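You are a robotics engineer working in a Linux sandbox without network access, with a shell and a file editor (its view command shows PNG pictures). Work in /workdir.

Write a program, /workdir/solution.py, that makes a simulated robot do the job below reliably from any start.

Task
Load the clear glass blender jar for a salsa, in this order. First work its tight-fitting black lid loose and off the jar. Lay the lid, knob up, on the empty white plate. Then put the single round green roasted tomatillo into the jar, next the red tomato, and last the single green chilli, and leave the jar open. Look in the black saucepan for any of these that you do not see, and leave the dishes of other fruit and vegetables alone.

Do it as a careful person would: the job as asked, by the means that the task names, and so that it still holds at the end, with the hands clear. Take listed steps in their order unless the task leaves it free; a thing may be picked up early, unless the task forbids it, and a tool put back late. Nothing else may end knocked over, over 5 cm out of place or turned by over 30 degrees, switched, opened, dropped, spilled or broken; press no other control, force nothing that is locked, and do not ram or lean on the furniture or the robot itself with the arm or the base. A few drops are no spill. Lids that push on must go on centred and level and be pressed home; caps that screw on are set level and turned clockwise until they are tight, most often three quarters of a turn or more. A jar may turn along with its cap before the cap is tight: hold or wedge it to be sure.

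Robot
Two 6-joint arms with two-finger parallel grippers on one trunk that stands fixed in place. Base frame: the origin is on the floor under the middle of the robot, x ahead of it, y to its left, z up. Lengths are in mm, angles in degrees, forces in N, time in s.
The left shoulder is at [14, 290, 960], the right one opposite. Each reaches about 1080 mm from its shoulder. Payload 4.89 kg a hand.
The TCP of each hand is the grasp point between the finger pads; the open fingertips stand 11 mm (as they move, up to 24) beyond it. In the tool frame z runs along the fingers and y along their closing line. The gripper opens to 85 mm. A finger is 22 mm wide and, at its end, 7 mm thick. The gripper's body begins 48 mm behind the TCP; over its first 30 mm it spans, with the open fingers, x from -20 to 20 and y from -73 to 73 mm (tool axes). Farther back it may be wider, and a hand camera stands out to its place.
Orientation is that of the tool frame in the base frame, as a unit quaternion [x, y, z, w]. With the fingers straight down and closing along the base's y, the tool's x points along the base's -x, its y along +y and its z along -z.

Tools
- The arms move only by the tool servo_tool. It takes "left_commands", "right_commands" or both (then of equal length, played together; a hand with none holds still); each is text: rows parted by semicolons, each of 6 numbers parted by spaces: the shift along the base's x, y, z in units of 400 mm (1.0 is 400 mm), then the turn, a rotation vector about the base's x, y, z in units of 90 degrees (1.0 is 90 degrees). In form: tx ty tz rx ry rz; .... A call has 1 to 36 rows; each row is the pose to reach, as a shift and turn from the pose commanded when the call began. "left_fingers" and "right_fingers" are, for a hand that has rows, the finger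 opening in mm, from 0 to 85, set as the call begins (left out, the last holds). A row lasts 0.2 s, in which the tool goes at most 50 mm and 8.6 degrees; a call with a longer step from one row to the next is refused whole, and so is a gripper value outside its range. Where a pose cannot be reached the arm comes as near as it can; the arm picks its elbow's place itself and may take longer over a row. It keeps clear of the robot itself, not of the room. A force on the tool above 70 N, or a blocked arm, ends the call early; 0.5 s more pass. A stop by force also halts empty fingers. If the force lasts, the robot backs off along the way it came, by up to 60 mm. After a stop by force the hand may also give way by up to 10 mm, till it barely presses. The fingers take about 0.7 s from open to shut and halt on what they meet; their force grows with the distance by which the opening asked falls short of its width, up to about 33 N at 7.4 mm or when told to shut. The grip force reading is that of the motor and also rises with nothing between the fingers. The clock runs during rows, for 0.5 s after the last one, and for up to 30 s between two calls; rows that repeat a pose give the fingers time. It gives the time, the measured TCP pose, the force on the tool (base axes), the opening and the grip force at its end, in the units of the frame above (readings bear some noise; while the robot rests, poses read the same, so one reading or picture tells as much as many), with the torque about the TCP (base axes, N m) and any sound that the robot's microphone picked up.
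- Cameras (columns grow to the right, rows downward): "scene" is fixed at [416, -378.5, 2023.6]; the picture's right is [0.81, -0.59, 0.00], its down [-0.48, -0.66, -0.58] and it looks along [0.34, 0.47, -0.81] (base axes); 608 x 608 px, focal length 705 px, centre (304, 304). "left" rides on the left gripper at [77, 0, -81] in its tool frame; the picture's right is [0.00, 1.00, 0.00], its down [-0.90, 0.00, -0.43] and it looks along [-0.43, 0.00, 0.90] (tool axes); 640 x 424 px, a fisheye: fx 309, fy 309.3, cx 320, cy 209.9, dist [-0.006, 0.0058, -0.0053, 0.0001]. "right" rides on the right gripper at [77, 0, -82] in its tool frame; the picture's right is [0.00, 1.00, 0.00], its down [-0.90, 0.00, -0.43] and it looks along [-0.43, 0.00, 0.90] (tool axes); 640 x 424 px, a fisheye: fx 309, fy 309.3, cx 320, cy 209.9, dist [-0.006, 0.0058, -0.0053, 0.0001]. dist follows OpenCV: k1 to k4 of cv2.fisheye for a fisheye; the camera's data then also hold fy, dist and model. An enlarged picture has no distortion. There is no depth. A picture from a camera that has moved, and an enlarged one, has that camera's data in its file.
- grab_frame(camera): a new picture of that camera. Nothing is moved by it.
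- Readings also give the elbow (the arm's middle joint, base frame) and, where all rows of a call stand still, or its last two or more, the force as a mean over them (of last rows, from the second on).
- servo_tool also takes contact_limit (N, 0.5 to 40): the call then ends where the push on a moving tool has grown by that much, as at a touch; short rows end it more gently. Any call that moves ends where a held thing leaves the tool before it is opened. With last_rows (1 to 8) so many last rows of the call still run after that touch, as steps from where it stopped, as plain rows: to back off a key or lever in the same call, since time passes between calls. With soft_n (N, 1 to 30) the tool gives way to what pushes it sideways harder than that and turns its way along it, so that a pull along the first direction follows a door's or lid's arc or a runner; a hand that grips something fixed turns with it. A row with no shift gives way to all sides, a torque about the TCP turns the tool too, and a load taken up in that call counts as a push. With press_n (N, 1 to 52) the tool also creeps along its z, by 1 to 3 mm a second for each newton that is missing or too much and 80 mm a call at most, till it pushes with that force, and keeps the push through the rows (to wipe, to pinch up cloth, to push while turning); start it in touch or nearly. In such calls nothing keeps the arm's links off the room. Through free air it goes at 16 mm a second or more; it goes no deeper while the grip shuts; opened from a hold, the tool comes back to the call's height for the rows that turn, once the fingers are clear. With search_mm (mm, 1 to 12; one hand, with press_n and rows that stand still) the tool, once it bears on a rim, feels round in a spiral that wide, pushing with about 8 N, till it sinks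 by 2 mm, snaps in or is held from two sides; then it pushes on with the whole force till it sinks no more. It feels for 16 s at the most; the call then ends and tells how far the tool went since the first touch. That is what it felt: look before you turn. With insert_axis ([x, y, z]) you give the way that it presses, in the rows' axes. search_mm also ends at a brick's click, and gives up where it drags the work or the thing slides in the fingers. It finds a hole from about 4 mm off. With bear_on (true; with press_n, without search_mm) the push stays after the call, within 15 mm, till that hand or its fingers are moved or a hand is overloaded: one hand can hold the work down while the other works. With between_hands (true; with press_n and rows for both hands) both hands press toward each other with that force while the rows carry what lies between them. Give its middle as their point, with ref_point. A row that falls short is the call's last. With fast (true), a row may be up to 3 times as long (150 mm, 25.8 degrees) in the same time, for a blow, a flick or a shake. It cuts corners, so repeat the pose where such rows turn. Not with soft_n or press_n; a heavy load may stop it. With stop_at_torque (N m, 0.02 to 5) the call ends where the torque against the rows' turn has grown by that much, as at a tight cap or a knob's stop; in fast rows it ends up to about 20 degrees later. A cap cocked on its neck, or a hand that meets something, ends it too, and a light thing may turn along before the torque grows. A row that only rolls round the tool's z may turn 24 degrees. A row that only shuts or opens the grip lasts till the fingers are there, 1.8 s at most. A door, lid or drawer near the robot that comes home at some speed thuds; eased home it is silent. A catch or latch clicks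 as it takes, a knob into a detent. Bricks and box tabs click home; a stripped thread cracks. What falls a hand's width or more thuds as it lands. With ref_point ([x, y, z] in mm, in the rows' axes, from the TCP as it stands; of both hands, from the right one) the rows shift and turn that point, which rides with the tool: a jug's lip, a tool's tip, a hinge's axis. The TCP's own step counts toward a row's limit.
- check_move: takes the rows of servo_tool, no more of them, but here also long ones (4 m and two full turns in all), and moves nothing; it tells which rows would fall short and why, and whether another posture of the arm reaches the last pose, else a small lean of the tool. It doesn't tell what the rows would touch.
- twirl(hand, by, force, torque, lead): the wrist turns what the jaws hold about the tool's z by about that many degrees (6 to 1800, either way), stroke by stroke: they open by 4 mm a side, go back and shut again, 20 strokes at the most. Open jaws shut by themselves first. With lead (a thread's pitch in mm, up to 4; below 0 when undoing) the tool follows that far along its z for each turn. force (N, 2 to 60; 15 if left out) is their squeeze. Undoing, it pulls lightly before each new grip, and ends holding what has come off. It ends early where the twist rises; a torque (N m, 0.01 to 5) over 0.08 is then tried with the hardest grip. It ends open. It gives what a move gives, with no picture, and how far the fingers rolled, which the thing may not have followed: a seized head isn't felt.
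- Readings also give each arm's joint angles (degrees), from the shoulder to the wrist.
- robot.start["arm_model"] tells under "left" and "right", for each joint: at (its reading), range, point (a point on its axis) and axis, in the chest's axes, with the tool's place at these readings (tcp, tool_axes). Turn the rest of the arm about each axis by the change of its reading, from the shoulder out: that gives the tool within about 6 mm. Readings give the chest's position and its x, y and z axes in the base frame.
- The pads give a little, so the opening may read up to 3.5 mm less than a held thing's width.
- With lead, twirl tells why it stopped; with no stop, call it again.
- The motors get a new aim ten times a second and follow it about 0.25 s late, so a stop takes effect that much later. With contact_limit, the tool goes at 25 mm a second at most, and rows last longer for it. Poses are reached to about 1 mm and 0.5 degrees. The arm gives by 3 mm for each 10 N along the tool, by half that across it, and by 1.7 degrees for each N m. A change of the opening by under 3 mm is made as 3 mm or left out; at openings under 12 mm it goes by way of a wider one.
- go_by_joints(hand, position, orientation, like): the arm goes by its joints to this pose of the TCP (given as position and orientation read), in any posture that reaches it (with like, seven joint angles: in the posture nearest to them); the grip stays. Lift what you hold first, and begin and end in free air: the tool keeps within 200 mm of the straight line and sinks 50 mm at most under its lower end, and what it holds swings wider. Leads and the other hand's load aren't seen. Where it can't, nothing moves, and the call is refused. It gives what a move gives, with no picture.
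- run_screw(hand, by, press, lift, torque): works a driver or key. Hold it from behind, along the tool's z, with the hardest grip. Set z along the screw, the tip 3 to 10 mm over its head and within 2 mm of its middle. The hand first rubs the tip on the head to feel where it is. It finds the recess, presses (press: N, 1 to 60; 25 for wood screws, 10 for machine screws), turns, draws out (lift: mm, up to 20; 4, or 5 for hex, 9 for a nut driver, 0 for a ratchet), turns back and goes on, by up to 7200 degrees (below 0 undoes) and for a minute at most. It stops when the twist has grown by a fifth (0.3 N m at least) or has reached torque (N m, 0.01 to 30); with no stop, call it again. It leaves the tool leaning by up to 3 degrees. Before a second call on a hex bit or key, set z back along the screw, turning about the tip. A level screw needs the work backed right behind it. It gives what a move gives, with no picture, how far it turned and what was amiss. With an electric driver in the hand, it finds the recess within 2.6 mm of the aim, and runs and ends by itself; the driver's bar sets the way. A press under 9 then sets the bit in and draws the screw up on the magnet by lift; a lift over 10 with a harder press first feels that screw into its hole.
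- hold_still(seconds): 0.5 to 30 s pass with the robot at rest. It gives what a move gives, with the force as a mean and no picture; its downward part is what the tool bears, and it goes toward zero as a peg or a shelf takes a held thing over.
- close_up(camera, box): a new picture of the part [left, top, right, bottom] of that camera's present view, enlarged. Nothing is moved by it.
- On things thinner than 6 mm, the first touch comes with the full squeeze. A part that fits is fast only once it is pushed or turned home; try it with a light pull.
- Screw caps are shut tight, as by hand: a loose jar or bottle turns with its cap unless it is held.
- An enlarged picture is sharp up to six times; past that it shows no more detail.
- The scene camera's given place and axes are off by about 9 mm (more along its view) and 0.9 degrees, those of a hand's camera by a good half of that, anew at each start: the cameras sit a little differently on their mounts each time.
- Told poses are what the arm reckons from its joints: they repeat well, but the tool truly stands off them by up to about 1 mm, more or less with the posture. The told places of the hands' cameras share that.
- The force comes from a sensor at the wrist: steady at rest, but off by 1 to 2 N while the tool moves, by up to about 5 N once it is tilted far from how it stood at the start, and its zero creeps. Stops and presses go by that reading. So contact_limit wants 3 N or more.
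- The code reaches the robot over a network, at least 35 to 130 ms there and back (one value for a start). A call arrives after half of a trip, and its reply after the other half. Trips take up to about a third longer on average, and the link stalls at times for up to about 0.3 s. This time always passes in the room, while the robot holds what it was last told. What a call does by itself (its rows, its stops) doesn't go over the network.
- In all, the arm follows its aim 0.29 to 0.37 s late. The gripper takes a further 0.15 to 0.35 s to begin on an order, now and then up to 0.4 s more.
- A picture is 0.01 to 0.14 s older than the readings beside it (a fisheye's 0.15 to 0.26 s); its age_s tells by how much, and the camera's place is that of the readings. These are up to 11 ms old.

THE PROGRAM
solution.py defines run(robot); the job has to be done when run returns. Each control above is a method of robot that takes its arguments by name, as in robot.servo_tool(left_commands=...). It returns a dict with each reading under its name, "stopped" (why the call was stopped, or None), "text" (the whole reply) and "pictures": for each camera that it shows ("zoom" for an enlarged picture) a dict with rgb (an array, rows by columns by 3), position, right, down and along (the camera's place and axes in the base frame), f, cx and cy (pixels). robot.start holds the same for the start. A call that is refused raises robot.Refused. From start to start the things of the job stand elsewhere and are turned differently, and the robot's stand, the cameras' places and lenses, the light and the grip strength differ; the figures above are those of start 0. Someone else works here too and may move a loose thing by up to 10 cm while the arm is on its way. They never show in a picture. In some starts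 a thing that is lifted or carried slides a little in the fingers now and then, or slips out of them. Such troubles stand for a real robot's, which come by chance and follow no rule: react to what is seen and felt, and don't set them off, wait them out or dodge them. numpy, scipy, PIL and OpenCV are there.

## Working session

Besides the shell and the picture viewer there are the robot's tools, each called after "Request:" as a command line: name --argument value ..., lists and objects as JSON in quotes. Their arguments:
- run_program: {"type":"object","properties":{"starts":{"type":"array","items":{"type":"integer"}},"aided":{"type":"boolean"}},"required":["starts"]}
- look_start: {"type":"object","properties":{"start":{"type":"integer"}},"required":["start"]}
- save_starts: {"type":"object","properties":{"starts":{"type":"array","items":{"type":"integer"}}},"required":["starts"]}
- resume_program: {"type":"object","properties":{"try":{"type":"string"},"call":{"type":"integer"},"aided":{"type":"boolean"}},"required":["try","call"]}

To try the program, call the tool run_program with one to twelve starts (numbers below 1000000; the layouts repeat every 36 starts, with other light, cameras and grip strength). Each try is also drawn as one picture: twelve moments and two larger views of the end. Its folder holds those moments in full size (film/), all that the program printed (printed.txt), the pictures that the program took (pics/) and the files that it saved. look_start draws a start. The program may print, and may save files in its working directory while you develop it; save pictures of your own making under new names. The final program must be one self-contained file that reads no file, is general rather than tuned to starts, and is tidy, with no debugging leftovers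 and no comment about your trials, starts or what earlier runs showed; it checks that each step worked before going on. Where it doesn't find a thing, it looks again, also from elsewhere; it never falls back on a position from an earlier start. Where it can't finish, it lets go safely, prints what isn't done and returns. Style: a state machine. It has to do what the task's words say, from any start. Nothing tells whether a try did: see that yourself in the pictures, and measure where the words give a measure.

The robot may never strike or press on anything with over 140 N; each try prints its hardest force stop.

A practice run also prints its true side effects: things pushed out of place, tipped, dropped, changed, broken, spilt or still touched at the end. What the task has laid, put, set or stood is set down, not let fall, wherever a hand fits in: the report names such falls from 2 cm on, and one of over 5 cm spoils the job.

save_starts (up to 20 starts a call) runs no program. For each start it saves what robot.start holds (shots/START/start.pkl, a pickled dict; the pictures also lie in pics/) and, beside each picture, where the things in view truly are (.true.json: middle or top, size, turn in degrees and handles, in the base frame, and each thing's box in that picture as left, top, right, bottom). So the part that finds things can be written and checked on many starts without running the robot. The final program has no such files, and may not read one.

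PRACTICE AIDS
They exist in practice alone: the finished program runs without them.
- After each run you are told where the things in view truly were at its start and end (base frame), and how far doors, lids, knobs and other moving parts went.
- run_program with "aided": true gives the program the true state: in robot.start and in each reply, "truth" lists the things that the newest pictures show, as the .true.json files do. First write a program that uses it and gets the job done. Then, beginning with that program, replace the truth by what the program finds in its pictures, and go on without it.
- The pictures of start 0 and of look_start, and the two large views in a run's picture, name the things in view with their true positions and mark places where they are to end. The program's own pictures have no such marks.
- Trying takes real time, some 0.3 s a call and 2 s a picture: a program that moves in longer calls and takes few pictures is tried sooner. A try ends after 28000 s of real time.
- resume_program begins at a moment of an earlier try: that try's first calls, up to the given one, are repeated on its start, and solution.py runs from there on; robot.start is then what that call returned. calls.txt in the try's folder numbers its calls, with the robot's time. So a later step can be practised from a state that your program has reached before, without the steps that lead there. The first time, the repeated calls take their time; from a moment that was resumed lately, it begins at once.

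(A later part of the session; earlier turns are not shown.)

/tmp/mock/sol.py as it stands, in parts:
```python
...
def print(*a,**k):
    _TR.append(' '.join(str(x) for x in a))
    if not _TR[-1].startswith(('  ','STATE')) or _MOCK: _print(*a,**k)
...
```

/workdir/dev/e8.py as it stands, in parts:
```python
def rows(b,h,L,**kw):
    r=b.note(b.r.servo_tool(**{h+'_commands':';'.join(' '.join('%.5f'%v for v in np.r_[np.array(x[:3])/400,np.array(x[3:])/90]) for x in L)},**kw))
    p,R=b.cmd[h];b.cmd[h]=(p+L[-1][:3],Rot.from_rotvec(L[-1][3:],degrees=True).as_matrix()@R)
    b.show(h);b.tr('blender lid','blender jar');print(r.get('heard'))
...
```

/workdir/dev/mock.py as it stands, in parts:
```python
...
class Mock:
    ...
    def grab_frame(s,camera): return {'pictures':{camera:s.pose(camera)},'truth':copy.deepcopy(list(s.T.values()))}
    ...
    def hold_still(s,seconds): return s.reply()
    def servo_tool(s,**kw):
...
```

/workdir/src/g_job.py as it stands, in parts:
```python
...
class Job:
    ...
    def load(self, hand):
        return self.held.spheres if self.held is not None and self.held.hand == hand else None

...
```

Request:
resume_program --try "037_start231" --call 137

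```text
start 231: the program ran to its end; ended at 200 s after 1 calls; force stops 0; side effects: none; picture: runs/041_start231/film.png
truly, at the start (base frame, mm): blender jar middle [774.0, 42.0, 1017.0], turned 96.0 degrees; blender lid middle [777.0, 18.0, 1150.0], turned 96.0 degrees; enamel plate middle [879.0, 575.0, 911.0], turned 75.0 degrees; roasted tomatillo middle [889.0, -335.0, 964.0], turned -93.0 degrees; plum tomato middle [851.0, -255.0, 972.0], turned -95.0 degrees; jalapeno chilli middle [841.0, 337.0, 911.0], turned -110.0 degrees
truly, at the end (base frame, mm): blender jar middle [861.0, 21.0, 1017.0], turned 92.0 degrees; blender lid middle [878.0, 576.0, 927.0], turned -176.0 degrees; enamel plate middle [879.0, 575.0, 911.0], turned 75.0 degrees; roasted tomatillo middle [838.0, -12.0, 940.0], turned -53.0 degrees; plum tomato middle [851.0, -255.0, 972.0], turned -95.0 degrees; jalapeno chilli middle [841.0, 337.0, 911.0], turned -110.0 degrees; saucepan middle [903.0, -358.0, 1005.0], turned -52.0 degrees; blender rotor middle [862.0, -3.0, 928.0], turned to 0.0 degrees (shut 0.0, open 360.0); oven light button middle [640.0, -280.0, 830.0], slid to -0.0 (shut 0.0, open 4.0); oven knob middle [637.0, -215.0, 834.0], turned to 0.0 degrees (shut 0.0, open 240.0); front left burner knob middle [636.0, -425.0, 836.0], turned to 0.0 degrees (shut 0.0, open 160.0); comal griddle middle [982.0, -619.0, 959.0], turned -68.0 degrees; back left burner knob middle [636.0, -513.0, 836.0], turned to 0.0 degrees (shut 0.0, open 160.0); centre burner knob middle [636.0, -601.0, 836.0], turned to 0.0 degrees (shut 0.0, open 160.0)
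truly, parts that move: blender rotor turns from 0 (shut) to 360 (open) degrees: -0 at the start, -0 to -0 on the way, 0 at the end; oven knob turns from 0 (shut) to 240 (open) degrees: 0 at the start, 0 to 0 on the way, 0 at the end; pot drawer slides from 0 (shut) to 350 (open) mm: 0 at the start, 0 to 0 on the way, 0 at the end; oven light button slides from 0 (shut) to 4 (open) mm: -0 at the start, -0 to -0 on the way, -0 at the end; pan drawer slides from 0 (shut) to 350 (open) mm: 0 at the start, 0 to 0 on the way, 0 at the end; front left burner knob turns from 0 (shut) to 160 (open) degrees: 0 at the start, 0 to 0 on the way, 0 at the end; back left burner knob turns from 0 (shut) to 160 (open) degrees: 0 at the start, 0 to 0 on the way, 0 at the end; centre burner knob turns from 0 (shut) to 160 (open) degrees: 0 at the start, 0 to 0 on the way, 0 at the end
198.5 50.4 0.1
199.6 50.4 0.0
```

```bash
cd /workdir && cat > solution.py <<'E'
def run(robot):
    def f(o):
        r=robot.servo_tool(right_commands="0 0 0 0 0 0",right_fingers=o)
        r2=robot.hold_still(seconds=0.5)
        print(o,'->',r['right_opening'], r['right_grip_force'],(r['stopped'] or '')[20:50],'|',r2['right_opening'], r2['right_grip_force'],r.get('heard'))
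    for o in (47,56,46,56,47,56,45,56,47,56,44,56,47,56): f(o)
E
```

```text
(no output)
```

Request:
resume_program --try "037_start231" --call 137

```text
start 231: the program ran to its end; ended at 233 s after 28 calls; force stops 0; side effects: plum tomato broken; picture: runs/042_start231/film.png
truly, at the start (base frame, mm): blender jar middle [774.0, 42.0, 1017.0], turned 96.0 degrees; blender lid middle [777.0, 18.0, 1150.0], turned 96.0 degrees; enamel plate middle [879.0, 575.0, 911.0], turned 75.0 degrees; roasted tomatillo middle [889.0, -335.0, 964.0], turned -93.0 degrees; plum tomato middle [851.0, -255.0, 972.0], turned -95.0 degrees; jalapeno chilli middle [841.0, 337.0, 911.0], turned -110.0 degrees
truly, at the end (base frame, mm): blender jar middle [861.0, 21.0, 1017.0], turned 92.0 degrees; blender lid middle [878.0, 576.0, 927.0], turned -176.0 degrees; enamel plate middle [879.0, 575.0, 911.0], turned 75.0 degrees; roasted tomatillo middle [838.0, -12.0, 940.0], turned -53.0 degrees; plum tomato middle [849.0, -255.0, 972.0], turned -95.0 degrees; jalapeno chilli middle [841.0, 337.0, 911.0], turned -110.0 degrees; saucepan middle [903.0, -358.0, 1005.0], turned -52.0 degrees; blender rotor middle [862.0, -3.0, 928.0], turned to 0.0 degrees (shut 0.0, open 360.0); oven light button middle [640.0, -280.0, 830.0], slid to -0.0 (shut 0.0, open 4.0); oven knob middle [637.0, -215.0, 834.0], turned to 0.0 degrees (shut 0.0, open 240.0); front left burner knob middle [636.0, -425.0, 836.0], turned to 0.0 degrees (shut 0.0, open 160.0); comal griddle middle [982.0, -619.0, 959.0], turned -68.0 degrees; back left burner knob middle [636.0, -513.0, 836.0], turned to 0.0 degrees (shut 0.0, open 160.0); centre burner knob middle [636.0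, -601.0, 836.0], turned to 0.0 degrees (shut 0.0, open 160.0)
truly, parts that move: blender rotor turns from 0 (shut) to 360 (open) degrees: 0 at the start, 0 to 0 on the way, 0 at the end; oven light button slides from 0 (shut) to 4 (open) mm: -0 at the start, -0 to -0 on the way, -0 at the end; oven knob turns from 0 (shut) to 240 (open) degrees: 0 at the start, 0 to 0 on the way, 0 at the end; front left burner knob turns from 0 (shut) to 160 (open) degrees: 0 at the start, 0 to 0 on the way, 0 at the end; back left burner knob turns from 0 (shut) to 160 (open) degrees: 0 at the start, 0 to 0 on the way, 0 at the end; centre burner knob turns from 0 (shut) to 160 (open) degrees: 0 at the start, 0 to 0 on the way, 0 at the end
47 -> 47.6 0.3  | 47.6 0.9 None
56 -> 56.3 0.1  | 56.3 0.1 None
46 -> 46.8 1.0  | 46.8 0.3 None
56 -> 56.8 0.1  | 56.8 0.1 None
47 -> 46.8 0.8  | 46.8 0.3 None
56 -> 56.0 0.1  | 56.0 0.0 None
45 -> 45.9 3.0  | 45.9 3.3 None
56 -> 56.3 0.0  | 56.3 0.1 None
47 -> 47.6 0.1  | 47.6 0.1 None
56 -> 56.3 0.1  | 56.3 0.0 None
44 -> 45.6 0.1 ght hand): the held thing left | 45.6 0.0 None
56 -> 56.3 0.1  | 56.3 0.1 None
47 -> 47.6 0.1  | 47.6 0.2 None
56 -> 56.3 0.2  | 56.3 0.1 None
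```

```bash
cd /workdir && cat > solution.py <<'E'
def run(robot):
    s=robot.start
    print(s['clock'], s['right_opening'], s['right_grip_force'])
    r=robot.hold_still(seconds=0.5)
    print(r['clock'], r['right_opening'], r['right_grip_force'])
E
```

```text
(no output)
```

Request:
resume_program --try "037_start228" --call 111

```text
start 228: the program ran to its end; ended at 170 s after 1 calls; force stops 0; side effects: plum tomato broken; plum tomato is still touched; picture: runs/043_start228/film.png
truly, at the start (base frame, mm): blender jar middle [913.0, 66.0, 1017.0], turned -81.0 degrees; blender lid middle [909.0, 90.0, 1150.0], turned -81.0 degrees; enamel plate middle [926.0, 581.0, 911.0], turned 106.0 degrees; roasted tomatillo middle [939.0, -335.0, 964.0], turned -93.0 degrees; plum tomato middle [901.0, -255.0, 972.0], turned -95.0 degrees; jalapeno chilli middle [950.0, 321.0, 911.0], turned 90.0 degrees
truly, at the end (base frame, mm): blender jar middle [914.0, 66.0, 1017.0], turned -81.0 degrees; blender lid middle [924.0, 583.0, 927.0], turned -71.0 degrees; enamel plate middle [926.0, 581.0, 911.0], turned 106.0 degrees; roasted tomatillo middle [892.0, 104.0, 935.0], turned -153.0 degrees; plum tomato middle [899.0, -256.0, 972.0], turned -94.0 degrees; jalapeno chilli middle [950.0, 321.0, 911.0], turned 90.0 degrees; saucepan middle [953.0, -358.0, 1005.0], turned -52.0 degrees; oven knob middle [687.0, -215.0, 834.0], turned to 0.0 degrees (shut 0.0, open 240.0); front left burner knob middle [686.0, -425.0, 836.0], turned to 0.0 degrees (shut 0.0, open 160.0); comal griddle middle [1032.0, -620.0, 959.0], turned -68.0 degrees; blender rotor middle [910.0, 89.0, 928.0], turned to -0.0 degrees (shut 0.0, open 360.0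); back left burner knob middle [686.0, -513.0, 836.0], turned to 0.0 degrees (shut 0.0, open 160.0); centre burner knob middle [686.0, -601.0, 836.0], turned to 0.0 degrees (shut 0.0, open 160.0)
truly, parts that move: blender rotor turns from 0 (shut) to 360 (open) degrees: -0 at the start, -0 to -0 on the way, -0 at the end; oven knob turns from 0 (shut) to 240 (open) degrees: 0 at the start, 0 to 0 on the way, 0 at the end; pot drawer slides from 0 (shut) to 350 (open) mm: 0 at the start, 0 to 0 on the way, 0 at the end; pan drawer slides from 0 (shut) to 350 (open) mm: 0 at the start, 0 to 0 on the way, 0 at the end; front left burner knob turns from 0 (shut) to 160 (open) degrees: 0 at the start, 0 to 0 on the way, 0 at the end; back left burner knob turns from 0 (shut) to 160 (open) degrees: 0 at the start, 0 to 0 on the way, 0 at the end; centre burner knob turns from 0 (shut) to 160 (open) degrees: 0 at the start, 0 to 0 on the way, 0 at the end
169.2 44.4 13.4
170.3 44.4 13.8
```

Request:
resume_program --try "037_start230" --call 142

```text
start 230: the program ran to its end; ended at 203 s after 1 calls; force stops 0; side effects: plum tomato broken; plum tomato is still touched; picture: runs/044_start230/film.png
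truly, at the start (base frame, mm): blender jar middle [769.0, 111.0, 1017.0], turned -3.0 degrees; blender lid middle [745.0, 113.0, 1150.0], turned -3.0 degrees; enamel plate middle [786.0, 548.0, 911.0], turned -41.0 degrees; roasted tomatillo middle [889.0, -285.0, 964.0], turned -93.0 degrees; plum tomato middle [851.0, -205.0, 972.0], turned -95.0 degrees; jalapeno chilli middle [936.0, 184.0, 911.0], turned -97.0 degrees
truly, at the end (base frame, mm): blender jar middle [786.0, 175.0, 1017.0], turned 2.0 degrees; blender lid middle [787.0, 547.0, 927.0], turned -67.0 degrees; enamel plate middle [786.0, 548.0, 911.0], turned -41.0 degrees; roasted tomatillo middle [780.0, 165.0, 937.0], turned -66.0 degrees; plum tomato middle [850.0, -205.0, 972.0], turned -93.0 degrees; jalapeno chilli middle [936.0, 184.0, 911.0], turned -97.0 degrees; saucepan middle [903.0, -308.0, 1005.0], turned -52.0 degrees; oven knob middle [637.0, -165.0, 834.0], turned to 0.0 degrees (shut 0.0, open 240.0); front left burner knob middle [636.0, -375.0, 836.0], turned to 0.0 degrees (shut 0.0, open 160.0); comal griddle middle [982.0, -569.0, 959.0], turned -68.0 degrees; back left burner knob middle [636.0, -463.0, 836.0], turned to 0.0 degrees (shut 0.0, open 160.0); blender rotor middle [762.0, 174.0, 928.0], turned to -0.0 degrees (shut 0.0, open 360.0); centre burner knob middle [636.0, -551.0, 836.0], turned to 0.0 degrees (shut 0.0, open 160.0)
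truly, parts that move: blender rotor turns from 0 (shut) to 360 (open) degrees: -0 at the start, -0 to -0 on the way, -0 at the end; pot drawer slides from 0 (shut) to 350 (open) mm: 0 at the start, 0 to 0 on the way, 0 at the end; oven knob turns from 0 (shut) to 240 (open) degrees: 0 at the start, 0 to 0 on the way, 0 at the end; pan drawer slides from 0 (shut) to 350 (open) mm: 0 at the start, 0 to 0 on the way, 0 at the end; front left burner knob turns from 0 (shut) to 160 (open) degrees: 0 at the start, 0 to 0 on the way, 0 at the end; back left burner knob turns from 0 (shut) to 160 (open) degrees: 0 at the start, 0 to 0 on the way, 0 at the end; centre burner knob turns from 0 (shut) to 160 (open) degrees: 0 at the start, 0 to 0 on the way, 0 at the end
201.8 44.1 6.7
202.9 43.7 7.1
```

```bash
cd /workdir && grep -n -B3 -A4 "44.3}" runs/020_start57/trace.txt runs/020_start58/trace.txt | cut -c1-230 | head -40; python - <<'E'
import pickle,glob,os,numpy as np
R={}
for d in sorted(glob.glob('/workdir/runs/03[0-8]*')):
    if not os.path.exists(d+'/log.pkl'): continue
    L=[e for e in pickle.load(open(d+'/log.pkl','rb')) if e['name']=='servo_tool']
    R[os.path.basename(d)]=max(max(e['r']['left_grip_force'],e['r']['right_grip_force']) for e in L)
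for k,v in sorted(R.items(),key=lambda kv:kv[1]): print(k[4:].replace('start',''),v,end='; ')
E
```

```text
runs/020_start57/trace.txt-127-  #89 173.2 r rows1 {'right_fingers': 53.3} [898.4, -207.2, 979.4] F [-0.4, 0.3, 0.3] op 53.0 0.0  
runs/020_start57/trace.txt-128-  #90 174.6 r rows1 {'right_fingers': 50.3} [898.4, -207.2, 979.4] F [-0.2, 0.6, 0.6] op 50.3 0.1  
runs/020_start57/trace.txt-129-  #91 176.0 r rows1 {'right_fingers': 47.3} [898.4, -207.2, 979.5] F [-0.2, 0.6, 0.3] op 47.6 0.3  
runs/020_start57/trace.txt:130:  #92 178.1 r rows1 {'right_fingers': 44.3} [898.4, -207.3, 979.4] F [-0.1, 0.9, 0.4] op 44.5 0.1 in row 1 (right hand): the held thing left the tool; the commanded  
runs/020_start57/trace.txt:131:  #93 178.9 r rows1 {'right_fingers': 44.3} [898.4, -207.3, 979.5] F [0.1, 0.7, 0.6] op 44.5 0.2  
runs/020_start57/trace.txt-132-  #94 180.4 r rows1 {'right_fingers': 41.3} [898.5, -207.3, 979.8] F [0.0, 0.9, 0.8] op 42.2 4.3  
runs/020_start57/trace.txt-133-  #95 181.6 r rows1 {'right_fingers': 38.3} [898.5, -207.5, 979.8] F [0.2, 0.6, 1.2] op 40.8 12.3  
runs/020_start57/trace.txt-134-  #96 183.2 r rows5  [893.7, -214.0, 1068.7] F [0.4, 0.4, -1.0] op 40.8 12.2   | tomato [894, -212, 1061] y-95 t67
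runs/020_start57/trace.txt-135-STATE deliver t=183
--
runs/020_start58/trace.txt-151-  #106 214.8 r rows1 {'right_fingers': 53.3} [849.8, -204.3, 979.7] F [-0.8, 0.7, 0.3] op 54.0 0.1  
runs/020_start58/trace.txt-152-  #107 216.4 r rows1 {'right_fingers': 50.3} [849.8, -204.3, 979.7] F [-0.7, 0.8, 0.3] op 50.7 0.1  
runs/020_start58/trace.txt-153-  #108 218.1 r rows1 {'right_fingers': 47.3} [849.8, -204.3, 979.8] F [-0.8, 0.7, 0.4] op 47.1 0.7  
runs/020_start58/trace.txt:154:  #109 220.2 r rows1 {'right_fingers': 44.3} [849.7, -204.2, 980.1] F [-0.9, 0.4, 0.1] op 54.3 0.0 in row 1 (right hand): the held thing left the tool; the commanded  
runs/020_start58/trace.txt:155:  #110 221.2 r rows1 {'right_fingers': 44.3} [849.7, -204.3, 980.1] F [-1.0, 0.5, 0.2] op 44.7 1.3  
runs/020_start58/trace.txt-156-  #111 223.2 r rows1 {'right_fingers': 41.3} [849.7, -204.3, 980.5] F [-1.2, 0.6, 0.1] op 43.2 5.5  
runs/020_start58/trace.txt-157-  #112 225.0 r rows5  [847.4, -196.7, 1068.6] F [-0.2, 0.8, -1.2] op 43.2 5.9   | tomato [847, -197, 1060] y-95 t67
runs/020_start58/trace.txt-158-STATE deliver t=225
runs/020_start58/trace.txt-159-  #113 229.8 r rows16  [759.5, 205.9, 1202.2] F [-1.0, 1.1, -0.7] op 43.2 6.6   | tomato [762, 210, 1195] y-109 t78
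208 20.1; 132 20.3; 232 20.3; 207 21.5; 216 22.2; 155 22.3; 155 22.4; 181 23.1; 227 23.4; 227 23.5; 159 24.3; 196 24.3; 210 25.3; 217 25.3; 220 26.0; 192 26.2; 218 26.3; 150 26.4; 201 26.4; 225 26.4; 147 27.1; 212 27.2; 184 27.5; 214 27.5; 173 27.7; 229 30.3; 229 30.3; 185 30.4; 200 30.4; 188 31.1; 204 31.2; 194 31.4; 157 31.4; 209 31.4; 209 31.4; 205 32.1; 197 32.4; 189 32.5; 203 32.5; 230 34.2; 230 34.3; 182 35.1; 187 35.2; 121 35.4; 136 35.4; 215 36.2; 193 37.1; 193 37.4; 166 38.0; 211 38.2; 223 38.2; 171 38.3; 171 38.3; 242 38.8; 154 38.9; 226 39.0; 206 39.2; 219 39.9; 244 40.1; 224 40.8; 213 41.0; 177 41.1; 144 41.3; 222 41.6; 161 42.0; 161 42.2; 221 42.2; 202 42.3; 179 42.5; 141 43.2; 168 43.2; 172 43.8; 172 44.3; 228 45.1; 231 45.5; 
```

Request:
resume_program --try "037_start228" --call 109

```text
start 228: the program ran to its end; ended at 167 s after 1 calls; force stops 0; side effects: plum tomato is still touched; picture: runs/045_start228/film.png
truly, at the start (base frame, mm): blender jar middle [913.0, 66.0, 1017.0], turned -81.0 degrees; blender lid middle [909.0, 90.0, 1150.0], turned -81.0 degrees; enamel plate middle [926.0, 581.0, 911.0], turned 106.0 degrees; roasted tomatillo middle [939.0, -335.0, 964.0], turned -93.0 degrees; plum tomato middle [901.0, -255.0, 972.0], turned -95.0 degrees; jalapeno chilli middle [950.0, 321.0, 911.0], turned 90.0 degrees
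truly, at the end (base frame, mm): blender jar middle [914.0, 66.0, 1017.0], turned -81.0 degrees; blender lid middle [924.0, 583.0, 927.0], turned -71.0 degrees; enamel plate middle [926.0, 581.0, 911.0], turned 106.0 degrees; roasted tomatillo middle [892.0, 104.0, 935.0], turned -153.0 degrees; plum tomato middle [899.0, -256.0, 972.0], turned -94.0 degrees; jalapeno chilli middle [950.0, 321.0, 911.0], turned 90.0 degrees; saucepan middle [953.0, -358.0, 1005.0], turned -52.0 degrees; oven knob middle [687.0, -215.0, 834.0], turned to 0.0 degrees (shut 0.0, open 240.0); front left burner knob middle [686.0, -425.0, 836.0], turned to 0.0 degrees (shut 0.0, open 160.0); comal griddle middle [1032.0, -620.0, 959.0], turned -68.0 degrees; blender rotor middle [910.0, 89.0, 928.0], turned to -0.0 degrees (shut 0.0, open 360.0); back left burner knob middle [686.0, -513.0, 836.0], turned to 0.0 degrees (shut 0.0, open 160.0); centre burner knob middle [686.0, -601.0, 836.0], turned to 0.0 degrees (shut 0.0, open 160.0)
truly, parts that move: blender rotor turns from 0 (shut) to 360 (open) degrees: -0 at the start, -0 to -0 on the way, -0 at the end; oven knob turns from 0 (shut) to 240 (open) degrees: 0 at the start, 0 to 0 on the way, 0 at the end; pot drawer slides from 0 (shut) to 350 (open) mm: 0 at the start, 0 to 0 on the way, 0 at the end; pan drawer slides from 0 (shut) to 350 (open) mm: 0 at the start, 0 to 0 on the way, 0 at the end; front left burner knob turns from 0 (shut) to 160 (open) degrees: 0 at the start, 0 to 0 on the way, 0 at the end; back left burner knob turns from 0 (shut) to 160 (open) degrees: 0 at the start, 0 to 0 on the way, 0 at the end; centre burner knob turns from 0 (shut) to 160 (open) degrees: 0 at the start, 0 to 0 on the way, 0 at the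 end
166.0 50.0 0.2
167.3 50.0 0.0
```

```bash
cd /workdir && cat > solution.py <<'E'
def run(robot):
    def f(o):
        r=robot.servo_tool(right_commands="0 0 0 0 0 0",right_fingers=o)
        print(o,'->',r['right_opening'], r['right_grip_force'],r['right_wrist_force'],r['text'][:400] if r['stopped'] else '')
    f(70); robot.grab_frame(camera='right')
    f(50); f(47.5); robot.grab_frame(camera='right')
    f(56);f(44); robot.grab_frame(camera='right')
    f(70); robot.grab_frame(camera='right')
    for o in (50,47,44,41,38): f(o)
    f(70); robot.grab_frame(camera='right')
E
```

```text
(no output)
```

Request:
resume_program --try "037_start231" --call 137

```text
start 231: the program ran to its end; ended at 217 s after 17 calls; force stops 0; side effects: plum tomato broken; picture: runs/046_start231/film.png
truly, at the start (base frame, mm): blender jar middle [774.0, 42.0, 1017.0], turned 96.0 degrees; blender lid middle [777.0, 18.0, 1150.0], turned 96.0 degrees; enamel plate middle [879.0, 575.0, 911.0], turned 75.0 degrees; roasted tomatillo middle [889.0, -335.0, 964.0], turned -93.0 degrees; plum tomato middle [851.0, -255.0, 972.0], turned -95.0 degrees; jalapeno chilli middle [841.0, 337.0, 911.0], turned -110.0 degrees
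truly, at the end (base frame, mm): blender jar middle [861.0, 21.0, 1017.0], turned 92.0 degrees; blender lid middle [878.0, 576.0, 927.0], turned -176.0 degrees; enamel plate middle [879.0, 575.0, 911.0], turned 75.0 degrees; roasted tomatillo middle [838.0, -12.0, 940.0], turned -53.0 degrees; plum tomato middle [849.0, -255.0, 972.0], turned -95.0 degrees; jalapeno chilli middle [841.0, 337.0, 911.0], turned -110.0 degrees; saucepan middle [903.0, -358.0, 1005.0], turned -52.0 degrees; blender rotor middle [862.0, -3.0, 928.0], turned to 0.0 degrees (shut 0.0, open 360.0); oven light button middle [640.0, -280.0, 830.0], slid to -0.0 (shut 0.0, open 4.0); oven knob middle [637.0, -215.0, 834.0], turned to 0.0 degrees (shut 0.0, open 240.0); front left burner knob middle [636.0, -425.0, 836.0], turned to 0.0 degrees (shut 0.0, open 160.0); comal griddle middle [982.0, -619.0, 959.0], turned -68.0 degrees; back left burner knob middle [636.0, -513.0, 836.0], turned to 0.0 degrees (shut 0.0, open 160.0); centre burner knob middle [636.0, -601.0, 836.0], turned to 0.0 degrees (shut 0.0, open 160.0)
truly, parts that move: blender rotor turns from 0 (shut) to 360 (open) degrees: 0 at the start, 0 to 0 on the way, 0 at the end; oven light button slides from 0 (shut) to 4 (open) mm: -0 at the start, -0 to -0 on the way, -0 at the end; oven knob turns from 0 (shut) to 240 (open) degrees: 0 at the start, 0 to 0 on the way, 0 at the end; front left burner knob turns from 0 (shut) to 160 (open) degrees: 0 at the start, 0 to 0 on the way, 0 at the end; back left burner knob turns from 0 (shut) to 160 (open) degrees: 0 at the start, 0 to 0 on the way, 0 at the end; centre burner knob turns from 0 (shut) to 160 (open) degrees: 0 at the start, 0 to 0 on the way, 0 at the end
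70 -> 70.3 0.0 [-0.1, 0.8, 0.2] 
50 -> 50.4 0.1 [-0.1, 1.1, 0.5] 
47.5 -> 47.6 0.7 [-0.2, 1.1, 0.3] 
56 -> 56.3 0.2 [-0.4, 1.1, 0.4] 
44 -> 44.8 6.5 [-0.1, 0.9, 1.1] 
70 -> 70.3 0.1 [-0.2, 1.2, 0.3] 
50 -> 50.4 0.2 [-0.3, 1.3, 0.4] 
47 -> 47.6 0.5 [-0.2, 1.1, 0.5] 
44 -> 44.0 0.0 [0.4, 1.1, 0.3] clock: 211.9
left_position: [500.1, 469.7, 1340.2]
left_orientation: [0.29, 0.917, -0.083, 0.263]
left_wrist_force: [-1.3, 1.7, 1.7]
left_mean force: [-1.16, 1.43, 1.59]
left_wrist_torque: [-0.18, -0.05, 0.0]
left_opening: 84.8
left_grip_force: 0.0
left_joint angles: [-42.3, -16.9, 0.0, 82.0, 72.9, 58.9, -75.2]
left_elbow: [-27.1, 331.8, 1366.9]
right_position: [850.2, -254.4, 979.5]
right_orienta
41 -> 41.2 2.2 [0.3, 1.1, 0.5] 
38 -> 38.4 0.1 [0.1, 1.2, 0.3] clock: 215.6
left_position: [500.1, 469.7, 1340.2]
left_orientation: [0.29, 0.917, -0.083, 0.263]
left_wrist_force: [-1.5, 1.4, 1.5]
left_mean force: [-1.18, 1.43, 1.63]
left_wrist_torque: [-0.14, -0.09, 0.02]
left_opening: 84.8
left_grip_force: 0.0
left_joint angles: [-42.3, -16.9, 0.0, 82.0, 72.9, 58.9, -75.2]
left_elbow: [-27.1, 331.8, 1366.9]
right_position: [850.2, -254.5, 979.4]
right_orient
70 -> 70.3 0.0 [-0.1, 1.3, 0.5]
```

```bash
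cd /workdir && ls runs/046_start231/pics | tail -12 && python - <<'E'
import cv2,glob,numpy as np
fs=sorted(glob.glob('runs/046_start231/pics/*right.png'))[-5:]
ims=[cv2.resize(cv2.imread(f)[190:424,190:450],(390,351),interpolation=cv2.INTER_CUBIC) for f in fs]
while len(ims)<6: ims.append(np.zeros_like(ims[0]))
cv2.imwrite('view/a.png',np.vstack([np.hstack(ims[:3]),np.hstack(ims[3:])]))
E
```

```text
166_right.json
166_right.png
169_right.json
169_right.png
172_right.json
172_right.png
174_right.json
174_right.png
182_right.json
182_right.png
```

View /workdir/view/a.png

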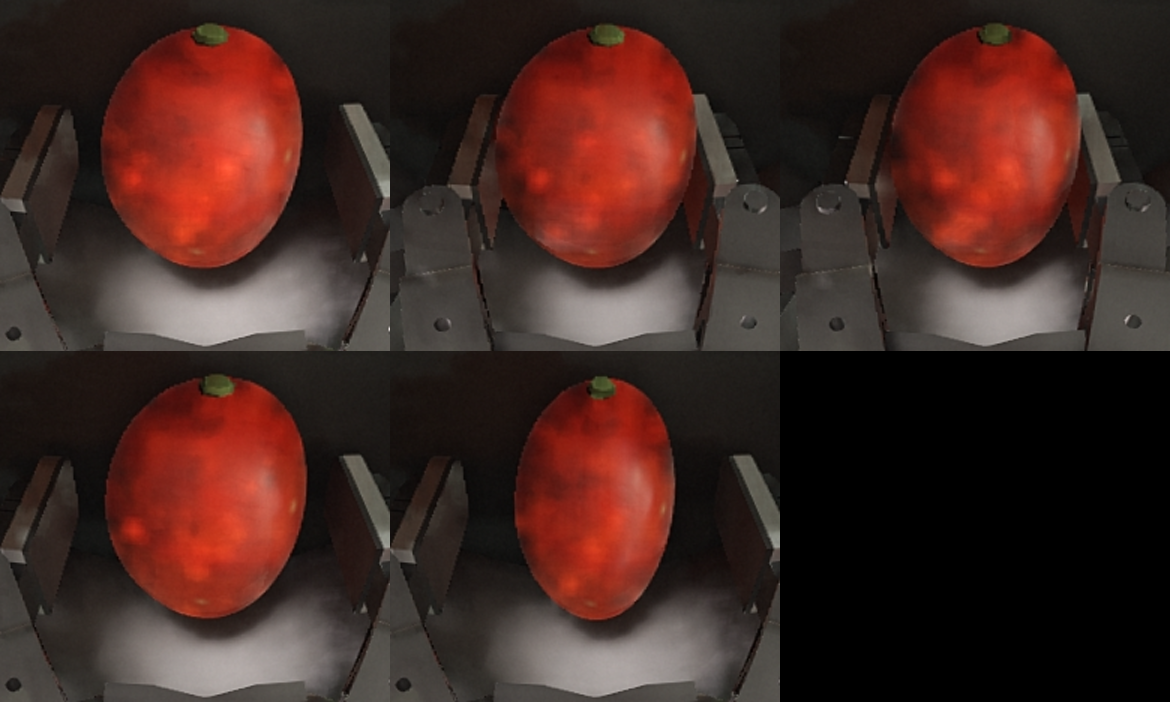

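```bash
cd /workdir && cat > dev/x_head.py <<'E'
import numpy as np, cv2
def tools(robot,h='right'):
    def f(o):
        r=robot.servo_tool(**{h+'_commands':"0 0 0 0 0 0",h+'_fingers':o})
        return '%.1f/%.1f%s'%(r[h+'_opening'], r[h+'_grip_force'],'L' if r['stopped'] else '')
    def width():
        f(70); robot.hold_still(seconds=0.5)
        im=robot.grab_frame(camera=h)['pictures'][h]['rgb'].astype(float)[190:424,200:440]
        m=((im[...,0]>1.8*im[...,1])&(im[...,0]>50)).astype(np.uint8)
        n,l,s,_=cv2.connectedComponentsWithStats(m); k=1+np.argmax(s[1:,4])
        return round(np.sort((l==k).sum(1))[-20:].mean(),1)
    return f,width
E
cat dev/x_head.py - > solution.py <<'E'
def run(robot):
    f,width=tools(robot)
    w0=width(); print('w',w0)
    for t in (46.5,46,45.5,45,44.5,44,43.5,43,42):
        o=[]
        for k in range(6):
            f(56); f(50); o.append(f(t))
        w=width(); print(t,*o,'w',w)
        if w<w0-3: break
E
```

```text
(no output)
```

Request:
resume_program --try "037_start231" --call 137

```text
start 231: the program ran to its end; ended at 255 s after 45 calls; force stops 0; side effects: plum tomato broken; picture: runs/047_start231/film.png
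truly, at the start (base frame, mm): blender jar middle [774.0, 42.0, 1017.0], turned 96.0 degrees; blender lid middle [777.0, 18.0, 1150.0], turned 96.0 degrees; enamel plate middle [879.0, 575.0, 911.0], turned 75.0 degrees; roasted tomatillo middle [889.0, -335.0, 964.0], turned -93.0 degrees; plum tomato middle [851.0, -255.0, 972.0], turned -95.0 degrees; jalapeno chilli middle [841.0, 337.0, 911.0], turned -110.0 degrees
truly, at the end (base frame, mm): blender jar middle [861.0, 21.0, 1017.0], turned 92.0 degrees; blender lid middle [878.0, 576.0, 927.0], turned -176.0 degrees; enamel plate middle [879.0, 575.0, 911.0], turned 75.0 degrees; roasted tomatillo middle [838.0, -12.0, 940.0], turned -53.0 degrees; plum tomato middle [849.0, -255.0, 972.0], turned -95.0 degrees; jalapeno chilli middle [841.0, 337.0, 911.0], turned -110.0 degrees; saucepan middle [903.0, -358.0, 1005.0], turned -52.0 degrees; blender rotor middle [862.0, -3.0, 928.0], turned to 0.0 degrees (shut 0.0, open 360.0); oven light button middle [640.0, -280.0, 830.0], slid to -0.0 (shut 0.0, open 4.0); oven knob middle [637.0, -215.0, 834.0], turned to 0.0 degrees (shut 0.0, open 240.0); front left burner knob middle [636.0, -425.0, 836.0], turned to 0.0 degrees (shut 0.0, open 160.0); comal griddle middle [982.0, -619.0, 959.0], turned -68.0 degrees; back left burner knob middle [636.0, -513.0, 836.0], turned to 0.0 degrees (shut 0.0, open 160.0); centre burner knob middle [636.0, -601.0, 836.0], turned to 0.0 degrees (shut 0.0, open 160.0)
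truly, parts that move: blender rotor turns from 0 (shut) to 360 (open) degrees: 0 at the start, 0 to 0 on the way, 0 at the end; oven light button slides from 0 (shut) to 4 (open) mm: -0 at the start, -0 to -0 on the way, -0 at the end; oven knob turns from 0 (shut) to 240 (open) degrees: 0 at the start, 0 to 0 on the way, 0 at the end; front left burner knob turns from 0 (shut) to 160 (open) degrees: 0 at the start, 0 to 0 on the way, 0 at the end; back left burner knob turns from 0 (shut) to 160 (open) degrees: 0 at the start, 0 to 0 on the way, 0 at the end; centre burner knob turns from 0 (shut) to 160 (open) degrees: 0 at the start, 0 to 0 on the way, 0 at the end
w 133.8
46.5 46.8/1.3 46.8/0.6 47.3/0.2 47.3/0.6 46.8/1.0 46.8/1.1 w 134.4
46 46.5/2.2 45.6/4.7 45.6/4.4 46.8/1.5 45.9/0.0L 45.9/0.1 w 120.4
```

```bash
cd /workdir && cat >> dev/x_head.py <<'E'
def series(robot,plans,n=12,h='right'):
    f,width=tools(robot,h)
    w0=width(); print('w',w0)
    for name,plan in plans:
        o=[]
        for k in range(n):
            o.append(plan(f))
            if k%2==1 or 'L' in o[-1]:
                w=width()
                if w<w0-2.5: print(name,*o,'DENT',w); return
        print(name,*o,'w',w)
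E
cat dev/x_head.py - > solution.py <<'E'
def run(robot):
    def seq(*a):
        return (str(a), lambda f:[f(x) for x in a][-1])
    series(robot,[seq(70,50,41.3),seq(70,41.3)],n=16)
E
```

```text
(no output)
```

Request:
resume_program --try "037_start231" --call 137

```text
start 231: the program ran to its end; ended at 208 s after 9 calls; force stops 0; side effects: plum tomato broken; picture: runs/048_start231/film.png
truly, at the start (base frame, mm): blender jar middle [774.0, 42.0, 1017.0], turned 96.0 degrees; blender lid middle [777.0, 18.0, 1150.0], turned 96.0 degrees; enamel plate middle [879.0, 575.0, 911.0], turned 75.0 degrees; roasted tomatillo middle [889.0, -335.0, 964.0], turned -93.0 degrees; plum tomato middle [851.0, -255.0, 972.0], turned -95.0 degrees; jalapeno chilli middle [841.0, 337.0, 911.0], turned -110.0 degrees
truly, at the end (base frame, mm): blender jar middle [861.0, 21.0, 1017.0], turned 92.0 degrees; blender lid middle [878.0, 576.0, 927.0], turned -176.0 degrees; enamel plate middle [879.0, 575.0, 911.0], turned 75.0 degrees; roasted tomatillo middle [838.0, -12.0, 940.0], turned -53.0 degrees; plum tomato middle [849.0, -255.0, 972.0], turned -95.0 degrees; jalapeno chilli middle [841.0, 337.0, 911.0], turned -110.0 degrees; saucepan middle [903.0, -358.0, 1005.0], turned -52.0 degrees; blender rotor middle [862.0, -3.0, 928.0], turned to 0.0 degrees (shut 0.0, open 360.0); oven light button middle [640.0, -280.0, 830.0], slid to -0.0 (shut 0.0, open 4.0); oven knob middle [637.0, -215.0, 834.0], turned to 0.0 degrees (shut 0.0, open 240.0); front left burner knob middle [636.0, -425.0, 836.0], turned to 0.0 degrees (shut 0.0, open 160.0); comal griddle middle [982.0, -619.0, 959.0], turned -68.0 degrees; back left burner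 knob middle [636.0, -513.0, 836.0], turned to 0.0 degrees (shut 0.0, open 160.0); centre burner knob middle [636.0, -601.0, 836.0], turned to 0.0 degrees (shut 0.0, open 160.0)
truly, parts that move: blender rotor turns from 0 (shut) to 360 (open) degrees: 0 at the start, 0 to 0 on the way, 0 at the end; oven light button slides from 0 (shut) to 4 (open) mm: -0 at the start, -0 to -0 on the way, -0 at the end; oven knob turns from 0 (shut) to 240 (open) degrees: 0 at the start, 0 to 0 on the way, 0 at the end; front left burner knob turns from 0 (shut) to 160 (open) degrees: 0 at the start, 0 to 0 on the way, 0 at the end; back left burner knob turns from 0 (shut) to 160 (open) degrees: 0 at the start, 0 to 0 on the way, 0 at the end; centre burner knob turns from 0 (shut) to 160 (open) degrees: 0 at the start, 0 to 0 on the way, 0 at the end
w 133.8
(70, 50, 41.3) 43.7/0.0L DENT 118.4
```

```bash
cd /workdir && cat dev/x_head.py - > solution.py <<'E'
def run(robot):
    def seq(*a):
        return (str(a), lambda f:[f(x) for x in a][-1])
    series(robot,[seq(70,47),seq(70,46),seq(70,45),seq(70,44),seq(70,43),seq(70,41.3),seq(70,38)],n=8)
E
```

```text
(no output)
```

Request:
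resume_program --try "037_start231" --call 137

```text
start 231: the program ran to its end; ended at 236 s after 36 calls; force stops 0; side effects: plum tomato broken; picture: runs/049_start231/film.png
truly, at the start (base frame, mm): blender jar middle [774.0, 42.0, 1017.0], turned 96.0 degrees; blender lid middle [777.0, 18.0, 1150.0], turned 96.0 degrees; enamel plate middle [879.0, 575.0, 911.0], turned 75.0 degrees; roasted tomatillo middle [889.0, -335.0, 964.0], turned -93.0 degrees; plum tomato middle [851.0, -255.0, 972.0], turned -95.0 degrees; jalapeno chilli middle [841.0, 337.0, 911.0], turned -110.0 degrees
truly, at the end (base frame, mm): blender jar middle [861.0, 21.0, 1017.0], turned 92.0 degrees; blender lid middle [878.0, 576.0, 927.0], turned -176.0 degrees; enamel plate middle [879.0, 575.0, 911.0], turned 75.0 degrees; roasted tomatillo middle [838.0, -12.0, 940.0], turned -53.0 degrees; plum tomato middle [850.0, -255.0, 972.0], turned -95.0 degrees; jalapeno chilli middle [841.0, 337.0, 911.0], turned -110.0 degrees; saucepan middle [903.0, -358.0, 1005.0], turned -52.0 degrees; blender rotor middle [862.0, -3.0, 928.0], turned to 0.0 degrees (shut 0.0, open 360.0); oven light button middle [640.0, -280.0, 830.0], slid to -0.0 (shut 0.0, open 4.0); oven knob middle [637.0, -215.0, 834.0], turned to 0.0 degrees (shut 0.0, open 240.0); front left burner knob middle [636.0, -425.0, 836.0], turned to 0.0 degrees (shut 0.0, open 160.0); comal griddle middle [982.0, -619.0, 959.0], turned -68.0 degrees; back left burner knob middle [636.0, -513.0, 836.0], turned to 0.0 degrees (shut 0.0, open 160.0); centre burner knob middle [636.0, -601.0, 836.0], turned to 0.0 degrees (shut 0.0, open 160.0)
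truly, parts that move: blender rotor turns from 0 (shut) to 360 (open) degrees: 0 at the start, 0 to 0 on the way, 0 at the end; oven light button slides from 0 (shut) to 4 (open) mm: -0 at the start, -0 to -0 on the way, -0 at the end; oven knob turns from 0 (shut) to 240 (open) degrees: 0 at the start, 0 to 0 on the way, 0 at the end; front left burner knob turns from 0 (shut) to 160 (open) degrees: 0 at the start, 0 to 0 on the way, 0 at the end; back left burner knob turns from 0 (shut) to 160 (open) degrees: 0 at the start, 0 to 0 on the way, 0 at the end; centre burner knob turns from 0 (shut) to 160 (open) degrees: 0 at the start, 0 to 0 on the way, 0 at the end
w 133.8
(70, 47) 47.6/0.1 47.6/0.5 47.6/0.4 47.6/0.0 47.6/0.1 47.6/0.1 47.6/0.0 47.6/0.1 w 134.2
(70, 46) 45.9/0.1L DENT 121.3
```

```bash
cd /workdir && cat dev/x_head.py - > solution.py <<'E'
def run(robot):
    def seq(*a):
        return (str(a), lambda f:[f(x) for x in a][-1])
    series(robot,[seq(70,40),seq(70,39),seq(70,38),seq(70,37),seq(70,0)],n=8)
E
```

```text
(no output)
```

Request:
resume_program --try "037_start231" --call 137

```text
start 231: the program ran to its end; ended at 210 s after 10 calls; force stops 0; side effects: plum tomato broken; picture: runs/050_start231/film.png
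truly, at the start (base frame, mm): blender jar middle [774.0, 42.0, 1017.0], turned 96.0 degrees; blender lid middle [777.0, 18.0, 1150.0], turned 96.0 degrees; enamel plate middle [879.0, 575.0, 911.0], turned 75.0 degrees; roasted tomatillo middle [889.0, -335.0, 964.0], turned -93.0 degrees; plum tomato middle [851.0, -255.0, 972.0], turned -95.0 degrees; jalapeno chilli middle [841.0, 337.0, 911.0], turned -110.0 degrees
truly, at the end (base frame, mm): blender jar middle [861.0, 21.0, 1017.0], turned 92.0 degrees; blender lid middle [878.0, 576.0, 927.0], turned -176.0 degrees; enamel plate middle [879.0, 575.0, 911.0], turned 75.0 degrees; roasted tomatillo middle [838.0, -12.0, 940.0], turned -53.0 degrees; plum tomato middle [850.0, -255.0, 972.0], turned -95.0 degrees; jalapeno chilli middle [841.0, 337.0, 911.0], turned -110.0 degrees; saucepan middle [903.0, -358.0, 1005.0], turned -52.0 degrees; blender rotor middle [862.0, -3.0, 928.0], turned to 0.0 degrees (shut 0.0, open 360.0); oven light button middle [640.0, -280.0, 830.0], slid to -0.0 (shut 0.0, open 4.0); oven knob middle [637.0, -215.0, 834.0], turned to 0.0 degrees (shut 0.0, open 240.0); front left burner knob middle [636.0, -425.0, 836.0], turned to 0.0 degrees (shut 0.0, open 160.0); comal griddle middle [982.0, -619.0, 959.0], turned -68.0 degrees; back left burner knob middle [636.0, -513.0, 836.0], turned to 0.0 degrees (shut 0.0, open 160.0); centre burner knob middle [636.0, -601.0, 836.0], turned to 0.0 degrees (shut 0.0, open 160.0)
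truly, parts that move: blender rotor turns from 0 (shut) to 360 (open) degrees: 0 at the start, 0 to 0 on the way, 0 at the end; oven light button slides from 0 (shut) to 4 (open) mm: -0 at the start, -0 to -0 on the way, -0 at the end; oven knob turns from 0 (shut) to 240 (open) degrees: 0 at the start, 0 to 0 on the way, 0 at the end; front left burner knob turns from 0 (shut) to 160 (open) degrees: 0 at the start, 0 to 0 on the way, 0 at the end; back left burner knob turns from 0 (shut) to 160 (open) degrees: 0 at the start, 0 to 0 on the way, 0 at the end; centre burner knob turns from 0 (shut) to 160 (open) degrees: 0 at the start, 0 to 0 on the way, 0 at the end
w 133.8
(70, 40) 42.0/9.1 40.3/0.1L DENT 111.4
```

```bash
cd /workdir && python - <<'E'
import glob,os,re
for d in sorted(glob.glob('runs/0[0-2]*')):
    if not os.path.exists(d+'/trace.txt'): continue
    T=open(d+'/trace.txt').read().splitlines()
    mx=max([float(m.group(1)) for l in T for m in [re.search(r' op [\d.]+ ([\d.]+)',l)] if m] or [0])
    # the tomato's squeeze: finger rows just before the first lift of the tomato
    k=next((i for i,l in enumerate(T) if re.search(r'\| .*tomato \[',l) and 'rows' in l and 'fingers' not in l),None)
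    if k is None: continue
    s=[]
    for l in T[k-1::-1]:
        m=re.search(r"rows(\d+) \{'\w+_fingers': ([\d.]+)\}.* op ([\d.]+) ([\d.]+)",l)
        if not m: break
        s.append('%.1f>%s/%s%s'%(float(m.group(2)),m.group(3),m.group(4),'L' if 'left the' in l else ''))
    if d<'runs/026': print(d[5:].replace('start',''),mx,*s[::-1][-5:])
E
```

```text
016_0 32.9 53.3>54.1/0.0 50.3>50.9/0.0 47.3>48.0/0.8 44.3>46.1/4.6 41.3>44.8/11.5
016_10 33.0 53.3>54.1/0.1 50.3>50.7/0.1 47.3>47.6/0.9 44.3>46.2/3.9 41.3>45.2/11.0
016_13 44.7 53.3>54.0/0.0 50.3>50.7/0.1 47.3>47.7/1.7 44.3>45.9/5.6
016_17 39.3 53.3>53.5/0.1 50.3>50.8/0.1 47.3>47.9/0.9 44.3>45.8/5.8
016_20 39.3 53.3>53.2/0.1 50.3>50.0/0.0 47.3>47.5/1.1 44.3>46.0/4.3 41.3>44.8/9.7
016_3 23.1 53.3>53.1/0.0 50.3>49.9/0.0 47.3>47.6/0.7 44.3>46.4/5.1
016_30 23.1 53.3>54.0/0.1 50.3>50.9/0.0 47.3>47.9/0.0 44.3>46.4/3.8 41.3>45.2/10.0
016_4 38.0 53.3>53.1/0.1 50.3>49.9/0.1 47.3>47.7/1.0 44.3>46.4/5.0 41.3>45.1/10.2
019_41 30.5 53.3>53.0/0.0 50.3>50.0/0.1 47.3>47.6/0.7 44.3>46.2/4.7 41.3>44.5/10.9
019_43 21.8 53.3>53.0/0.1 50.3>50.3/0.3 47.3>47.9/0.7 44.3>46.2/4.5 41.3>45.6/9.4
019_44 29.0 53.3>52.9/0.1 50.3>49.9/0.1 47.3>47.6/0.6 44.3>46.0/3.8 41.3>44.9/10.4
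019_45 36.7 53.3>53.2/0.0 50.3>50.4/0.1 47.3>47.5/0.8 44.3>46.4/4.9 41.3>45.1/9.2
019_48 22.2 53.3>53.3/0.0 50.3>50.3/0.0 47.3>47.7/0.7 44.3>45.9/3.8 41.3>44.8/9.2
019_49 28.0 53.3>53.2/0.1 50.3>49.9/0.1 47.3>47.5/1.6 44.3>46.0/5.1
019_53 36.2 53.3>53.2/0.3 50.3>50.4/0.5 47.3>47.6/0.6 44.3>46.0/4.0 41.3>44.9/9.0
019_66 30.2 53.3>53.2/0.1 50.3>50.5/0.1 47.3>47.5/0.4 44.3>46.0/3.6 41.3>44.8/9.2
020_50 40.7 53.3>53.0/0.1 50.3>50.3/0.1 47.3>48.0/1.8 44.3>46.0/6.4
020_51 23.7 53.3>52.9/0.0 50.3>50.0/0.3 47.3>47.5/1.3 44.3>46.4/3.8 41.3>44.6/9.5
020_52 39.2 53.3>53.2/0.2 50.3>50.3/0.0 47.3>47.9/2.1 44.3>46.4/6.8
020_54 28.0 53.3>52.8/0.1 50.3>49.9/0.1 47.3>47.6/0.9 44.3>45.5/4.9 41.3>44.7/11.4
020_55 32.3 53.3>53.3/0.1 50.3>49.9/0.1 47.3>47.7/1.2 44.3>45.9/6.2
020_56 30.4 53.3>53.2/0.1 50.3>50.4/0.1 47.3>47.5/0.9 44.3>45.5/5.0 41.3>44.9/10.7
020_57 38.2 47.3>47.6/0.3 44.3>44.5/0.1L 44.3>44.5/0.2 41.3>42.2/4.3 38.3>40.8/12.3
020_58 28.2 50.3>50.7/0.1 47.3>47.1/0.7 44.3>54.3/0.0L 44.3>44.7/1.3 41.3>43.2/5.5
020_59 29.0 47.3>47.2/0.4 44.3>54.2/0.2L 44.3>44.5/0.2 41.3>42.9/3.5 38.3>41.3/11.8
020_60 25.4 53.3>53.2/0.0 50.3>50.4/0.5 47.3>47.6/0.1 44.3>45.6/4.0 41.3>44.5/8.8
020_61 29.5 53.3>53.3/0.0 50.3>50.0/0.2 47.3>47.7/1.0 44.3>45.9/5.3
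020_62 20.4 53.3>53.2/0.0 50.3>50.5/0.1 47.3>47.5/0.9 44.3>46.4/3.6 41.3>45.2/9.2
```

```bash
cd /workdir && cat dev/x_head.py - > solution.py <<'E'
def run(robot):
    def seq(*a):
        return (str(a), lambda f:'>'.join([f(x) for x in a][-2:]))
    series(robot,[seq(58,52,47.3,43),seq(58,52,47.3,41.5)],n=12)
E
```

```text
(no output)
```

Request:
resume_program --try "037_start231" --call 137

```text
start 231: the program ran to its end; ended at 229 s after 25 calls; force stops 0; side effects: plum tomato broken; picture: runs/051_start231/film.png
truly, at the start (base frame, mm): blender jar middle [774.0, 42.0, 1017.0], turned 96.0 degrees; blender lid middle [777.0, 18.0, 1150.0], turned 96.0 degrees; enamel plate middle [879.0, 575.0, 911.0], turned 75.0 degrees; roasted tomatillo middle [889.0, -335.0, 964.0], turned -93.0 degrees; plum tomato middle [851.0, -255.0, 972.0], turned -95.0 degrees; jalapeno chilli middle [841.0, 337.0, 911.0], turned -110.0 degrees
truly, at the end (base frame, mm): blender jar middle [861.0, 21.0, 1017.0], turned 92.0 degrees; blender lid middle [878.0, 576.0, 927.0], turned -176.0 degrees; enamel plate middle [879.0, 575.0, 911.0], turned 75.0 degrees; roasted tomatillo middle [838.0, -12.0, 940.0], turned -53.0 degrees; plum tomato middle [849.0, -255.0, 972.0], turned -95.0 degrees; jalapeno chilli middle [841.0, 337.0, 911.0], turned -110.0 degrees; saucepan middle [903.0, -358.0, 1005.0], turned -52.0 degrees; blender rotor middle [862.0, -3.0, 928.0], turned to 0.0 degrees (shut 0.0, open 360.0); oven light button middle [640.0, -280.0, 830.0], slid to -0.0 (shut 0.0, open 4.0); oven knob middle [637.0, -215.0, 834.0], turned to 0.0 degrees (shut 0.0, open 240.0); front left burner knob middle [636.0, -425.0, 836.0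], turned to 0.0 degrees (shut 0.0, open 160.0); comal griddle middle [982.0, -619.0, 959.0], turned -68.0 degrees; back left burner knob middle [636.0, -513.0, 836.0], turned to 0.0 degrees (shut 0.0, open 160.0); centre burner knob middle [636.0, -601.0, 836.0], turned to 0.0 degrees (shut 0.0, open 160.0)
truly, parts that move: blender rotor turns from 0 (shut) to 360 (open) degrees: 0 at the start, 0 to 0 on the way, 0 at the end; oven light button slides from 0 (shut) to 4 (open) mm: -0 at the start, -0 to -0 on the way, -0 at the end; oven knob turns from 0 (shut) to 240 (open) degrees: 0 at the start, 0 to 0 on the way, 0 at the end; front left burner knob turns from 0 (shut) to 160 (open) degrees: 0 at the start, 0 to 0 on the way, 0 at the end; back left burner knob turns from 0 (shut) to 160 (open) degrees: 0 at the start, 0 to 0 on the way, 0 at the end; centre burner knob turns from 0 (shut) to 160 (open) degrees: 0 at the start, 0 to 0 on the way, 0 at the end
w 133.8
(58, 52, 47.3, 43) 47.6/0.1>44.8/7.5 47.3/0.3>44.8/8.4 47.3/0.7>44.8/6.0 47.3/0.0>48.4/0.0 DENT 117.7
```

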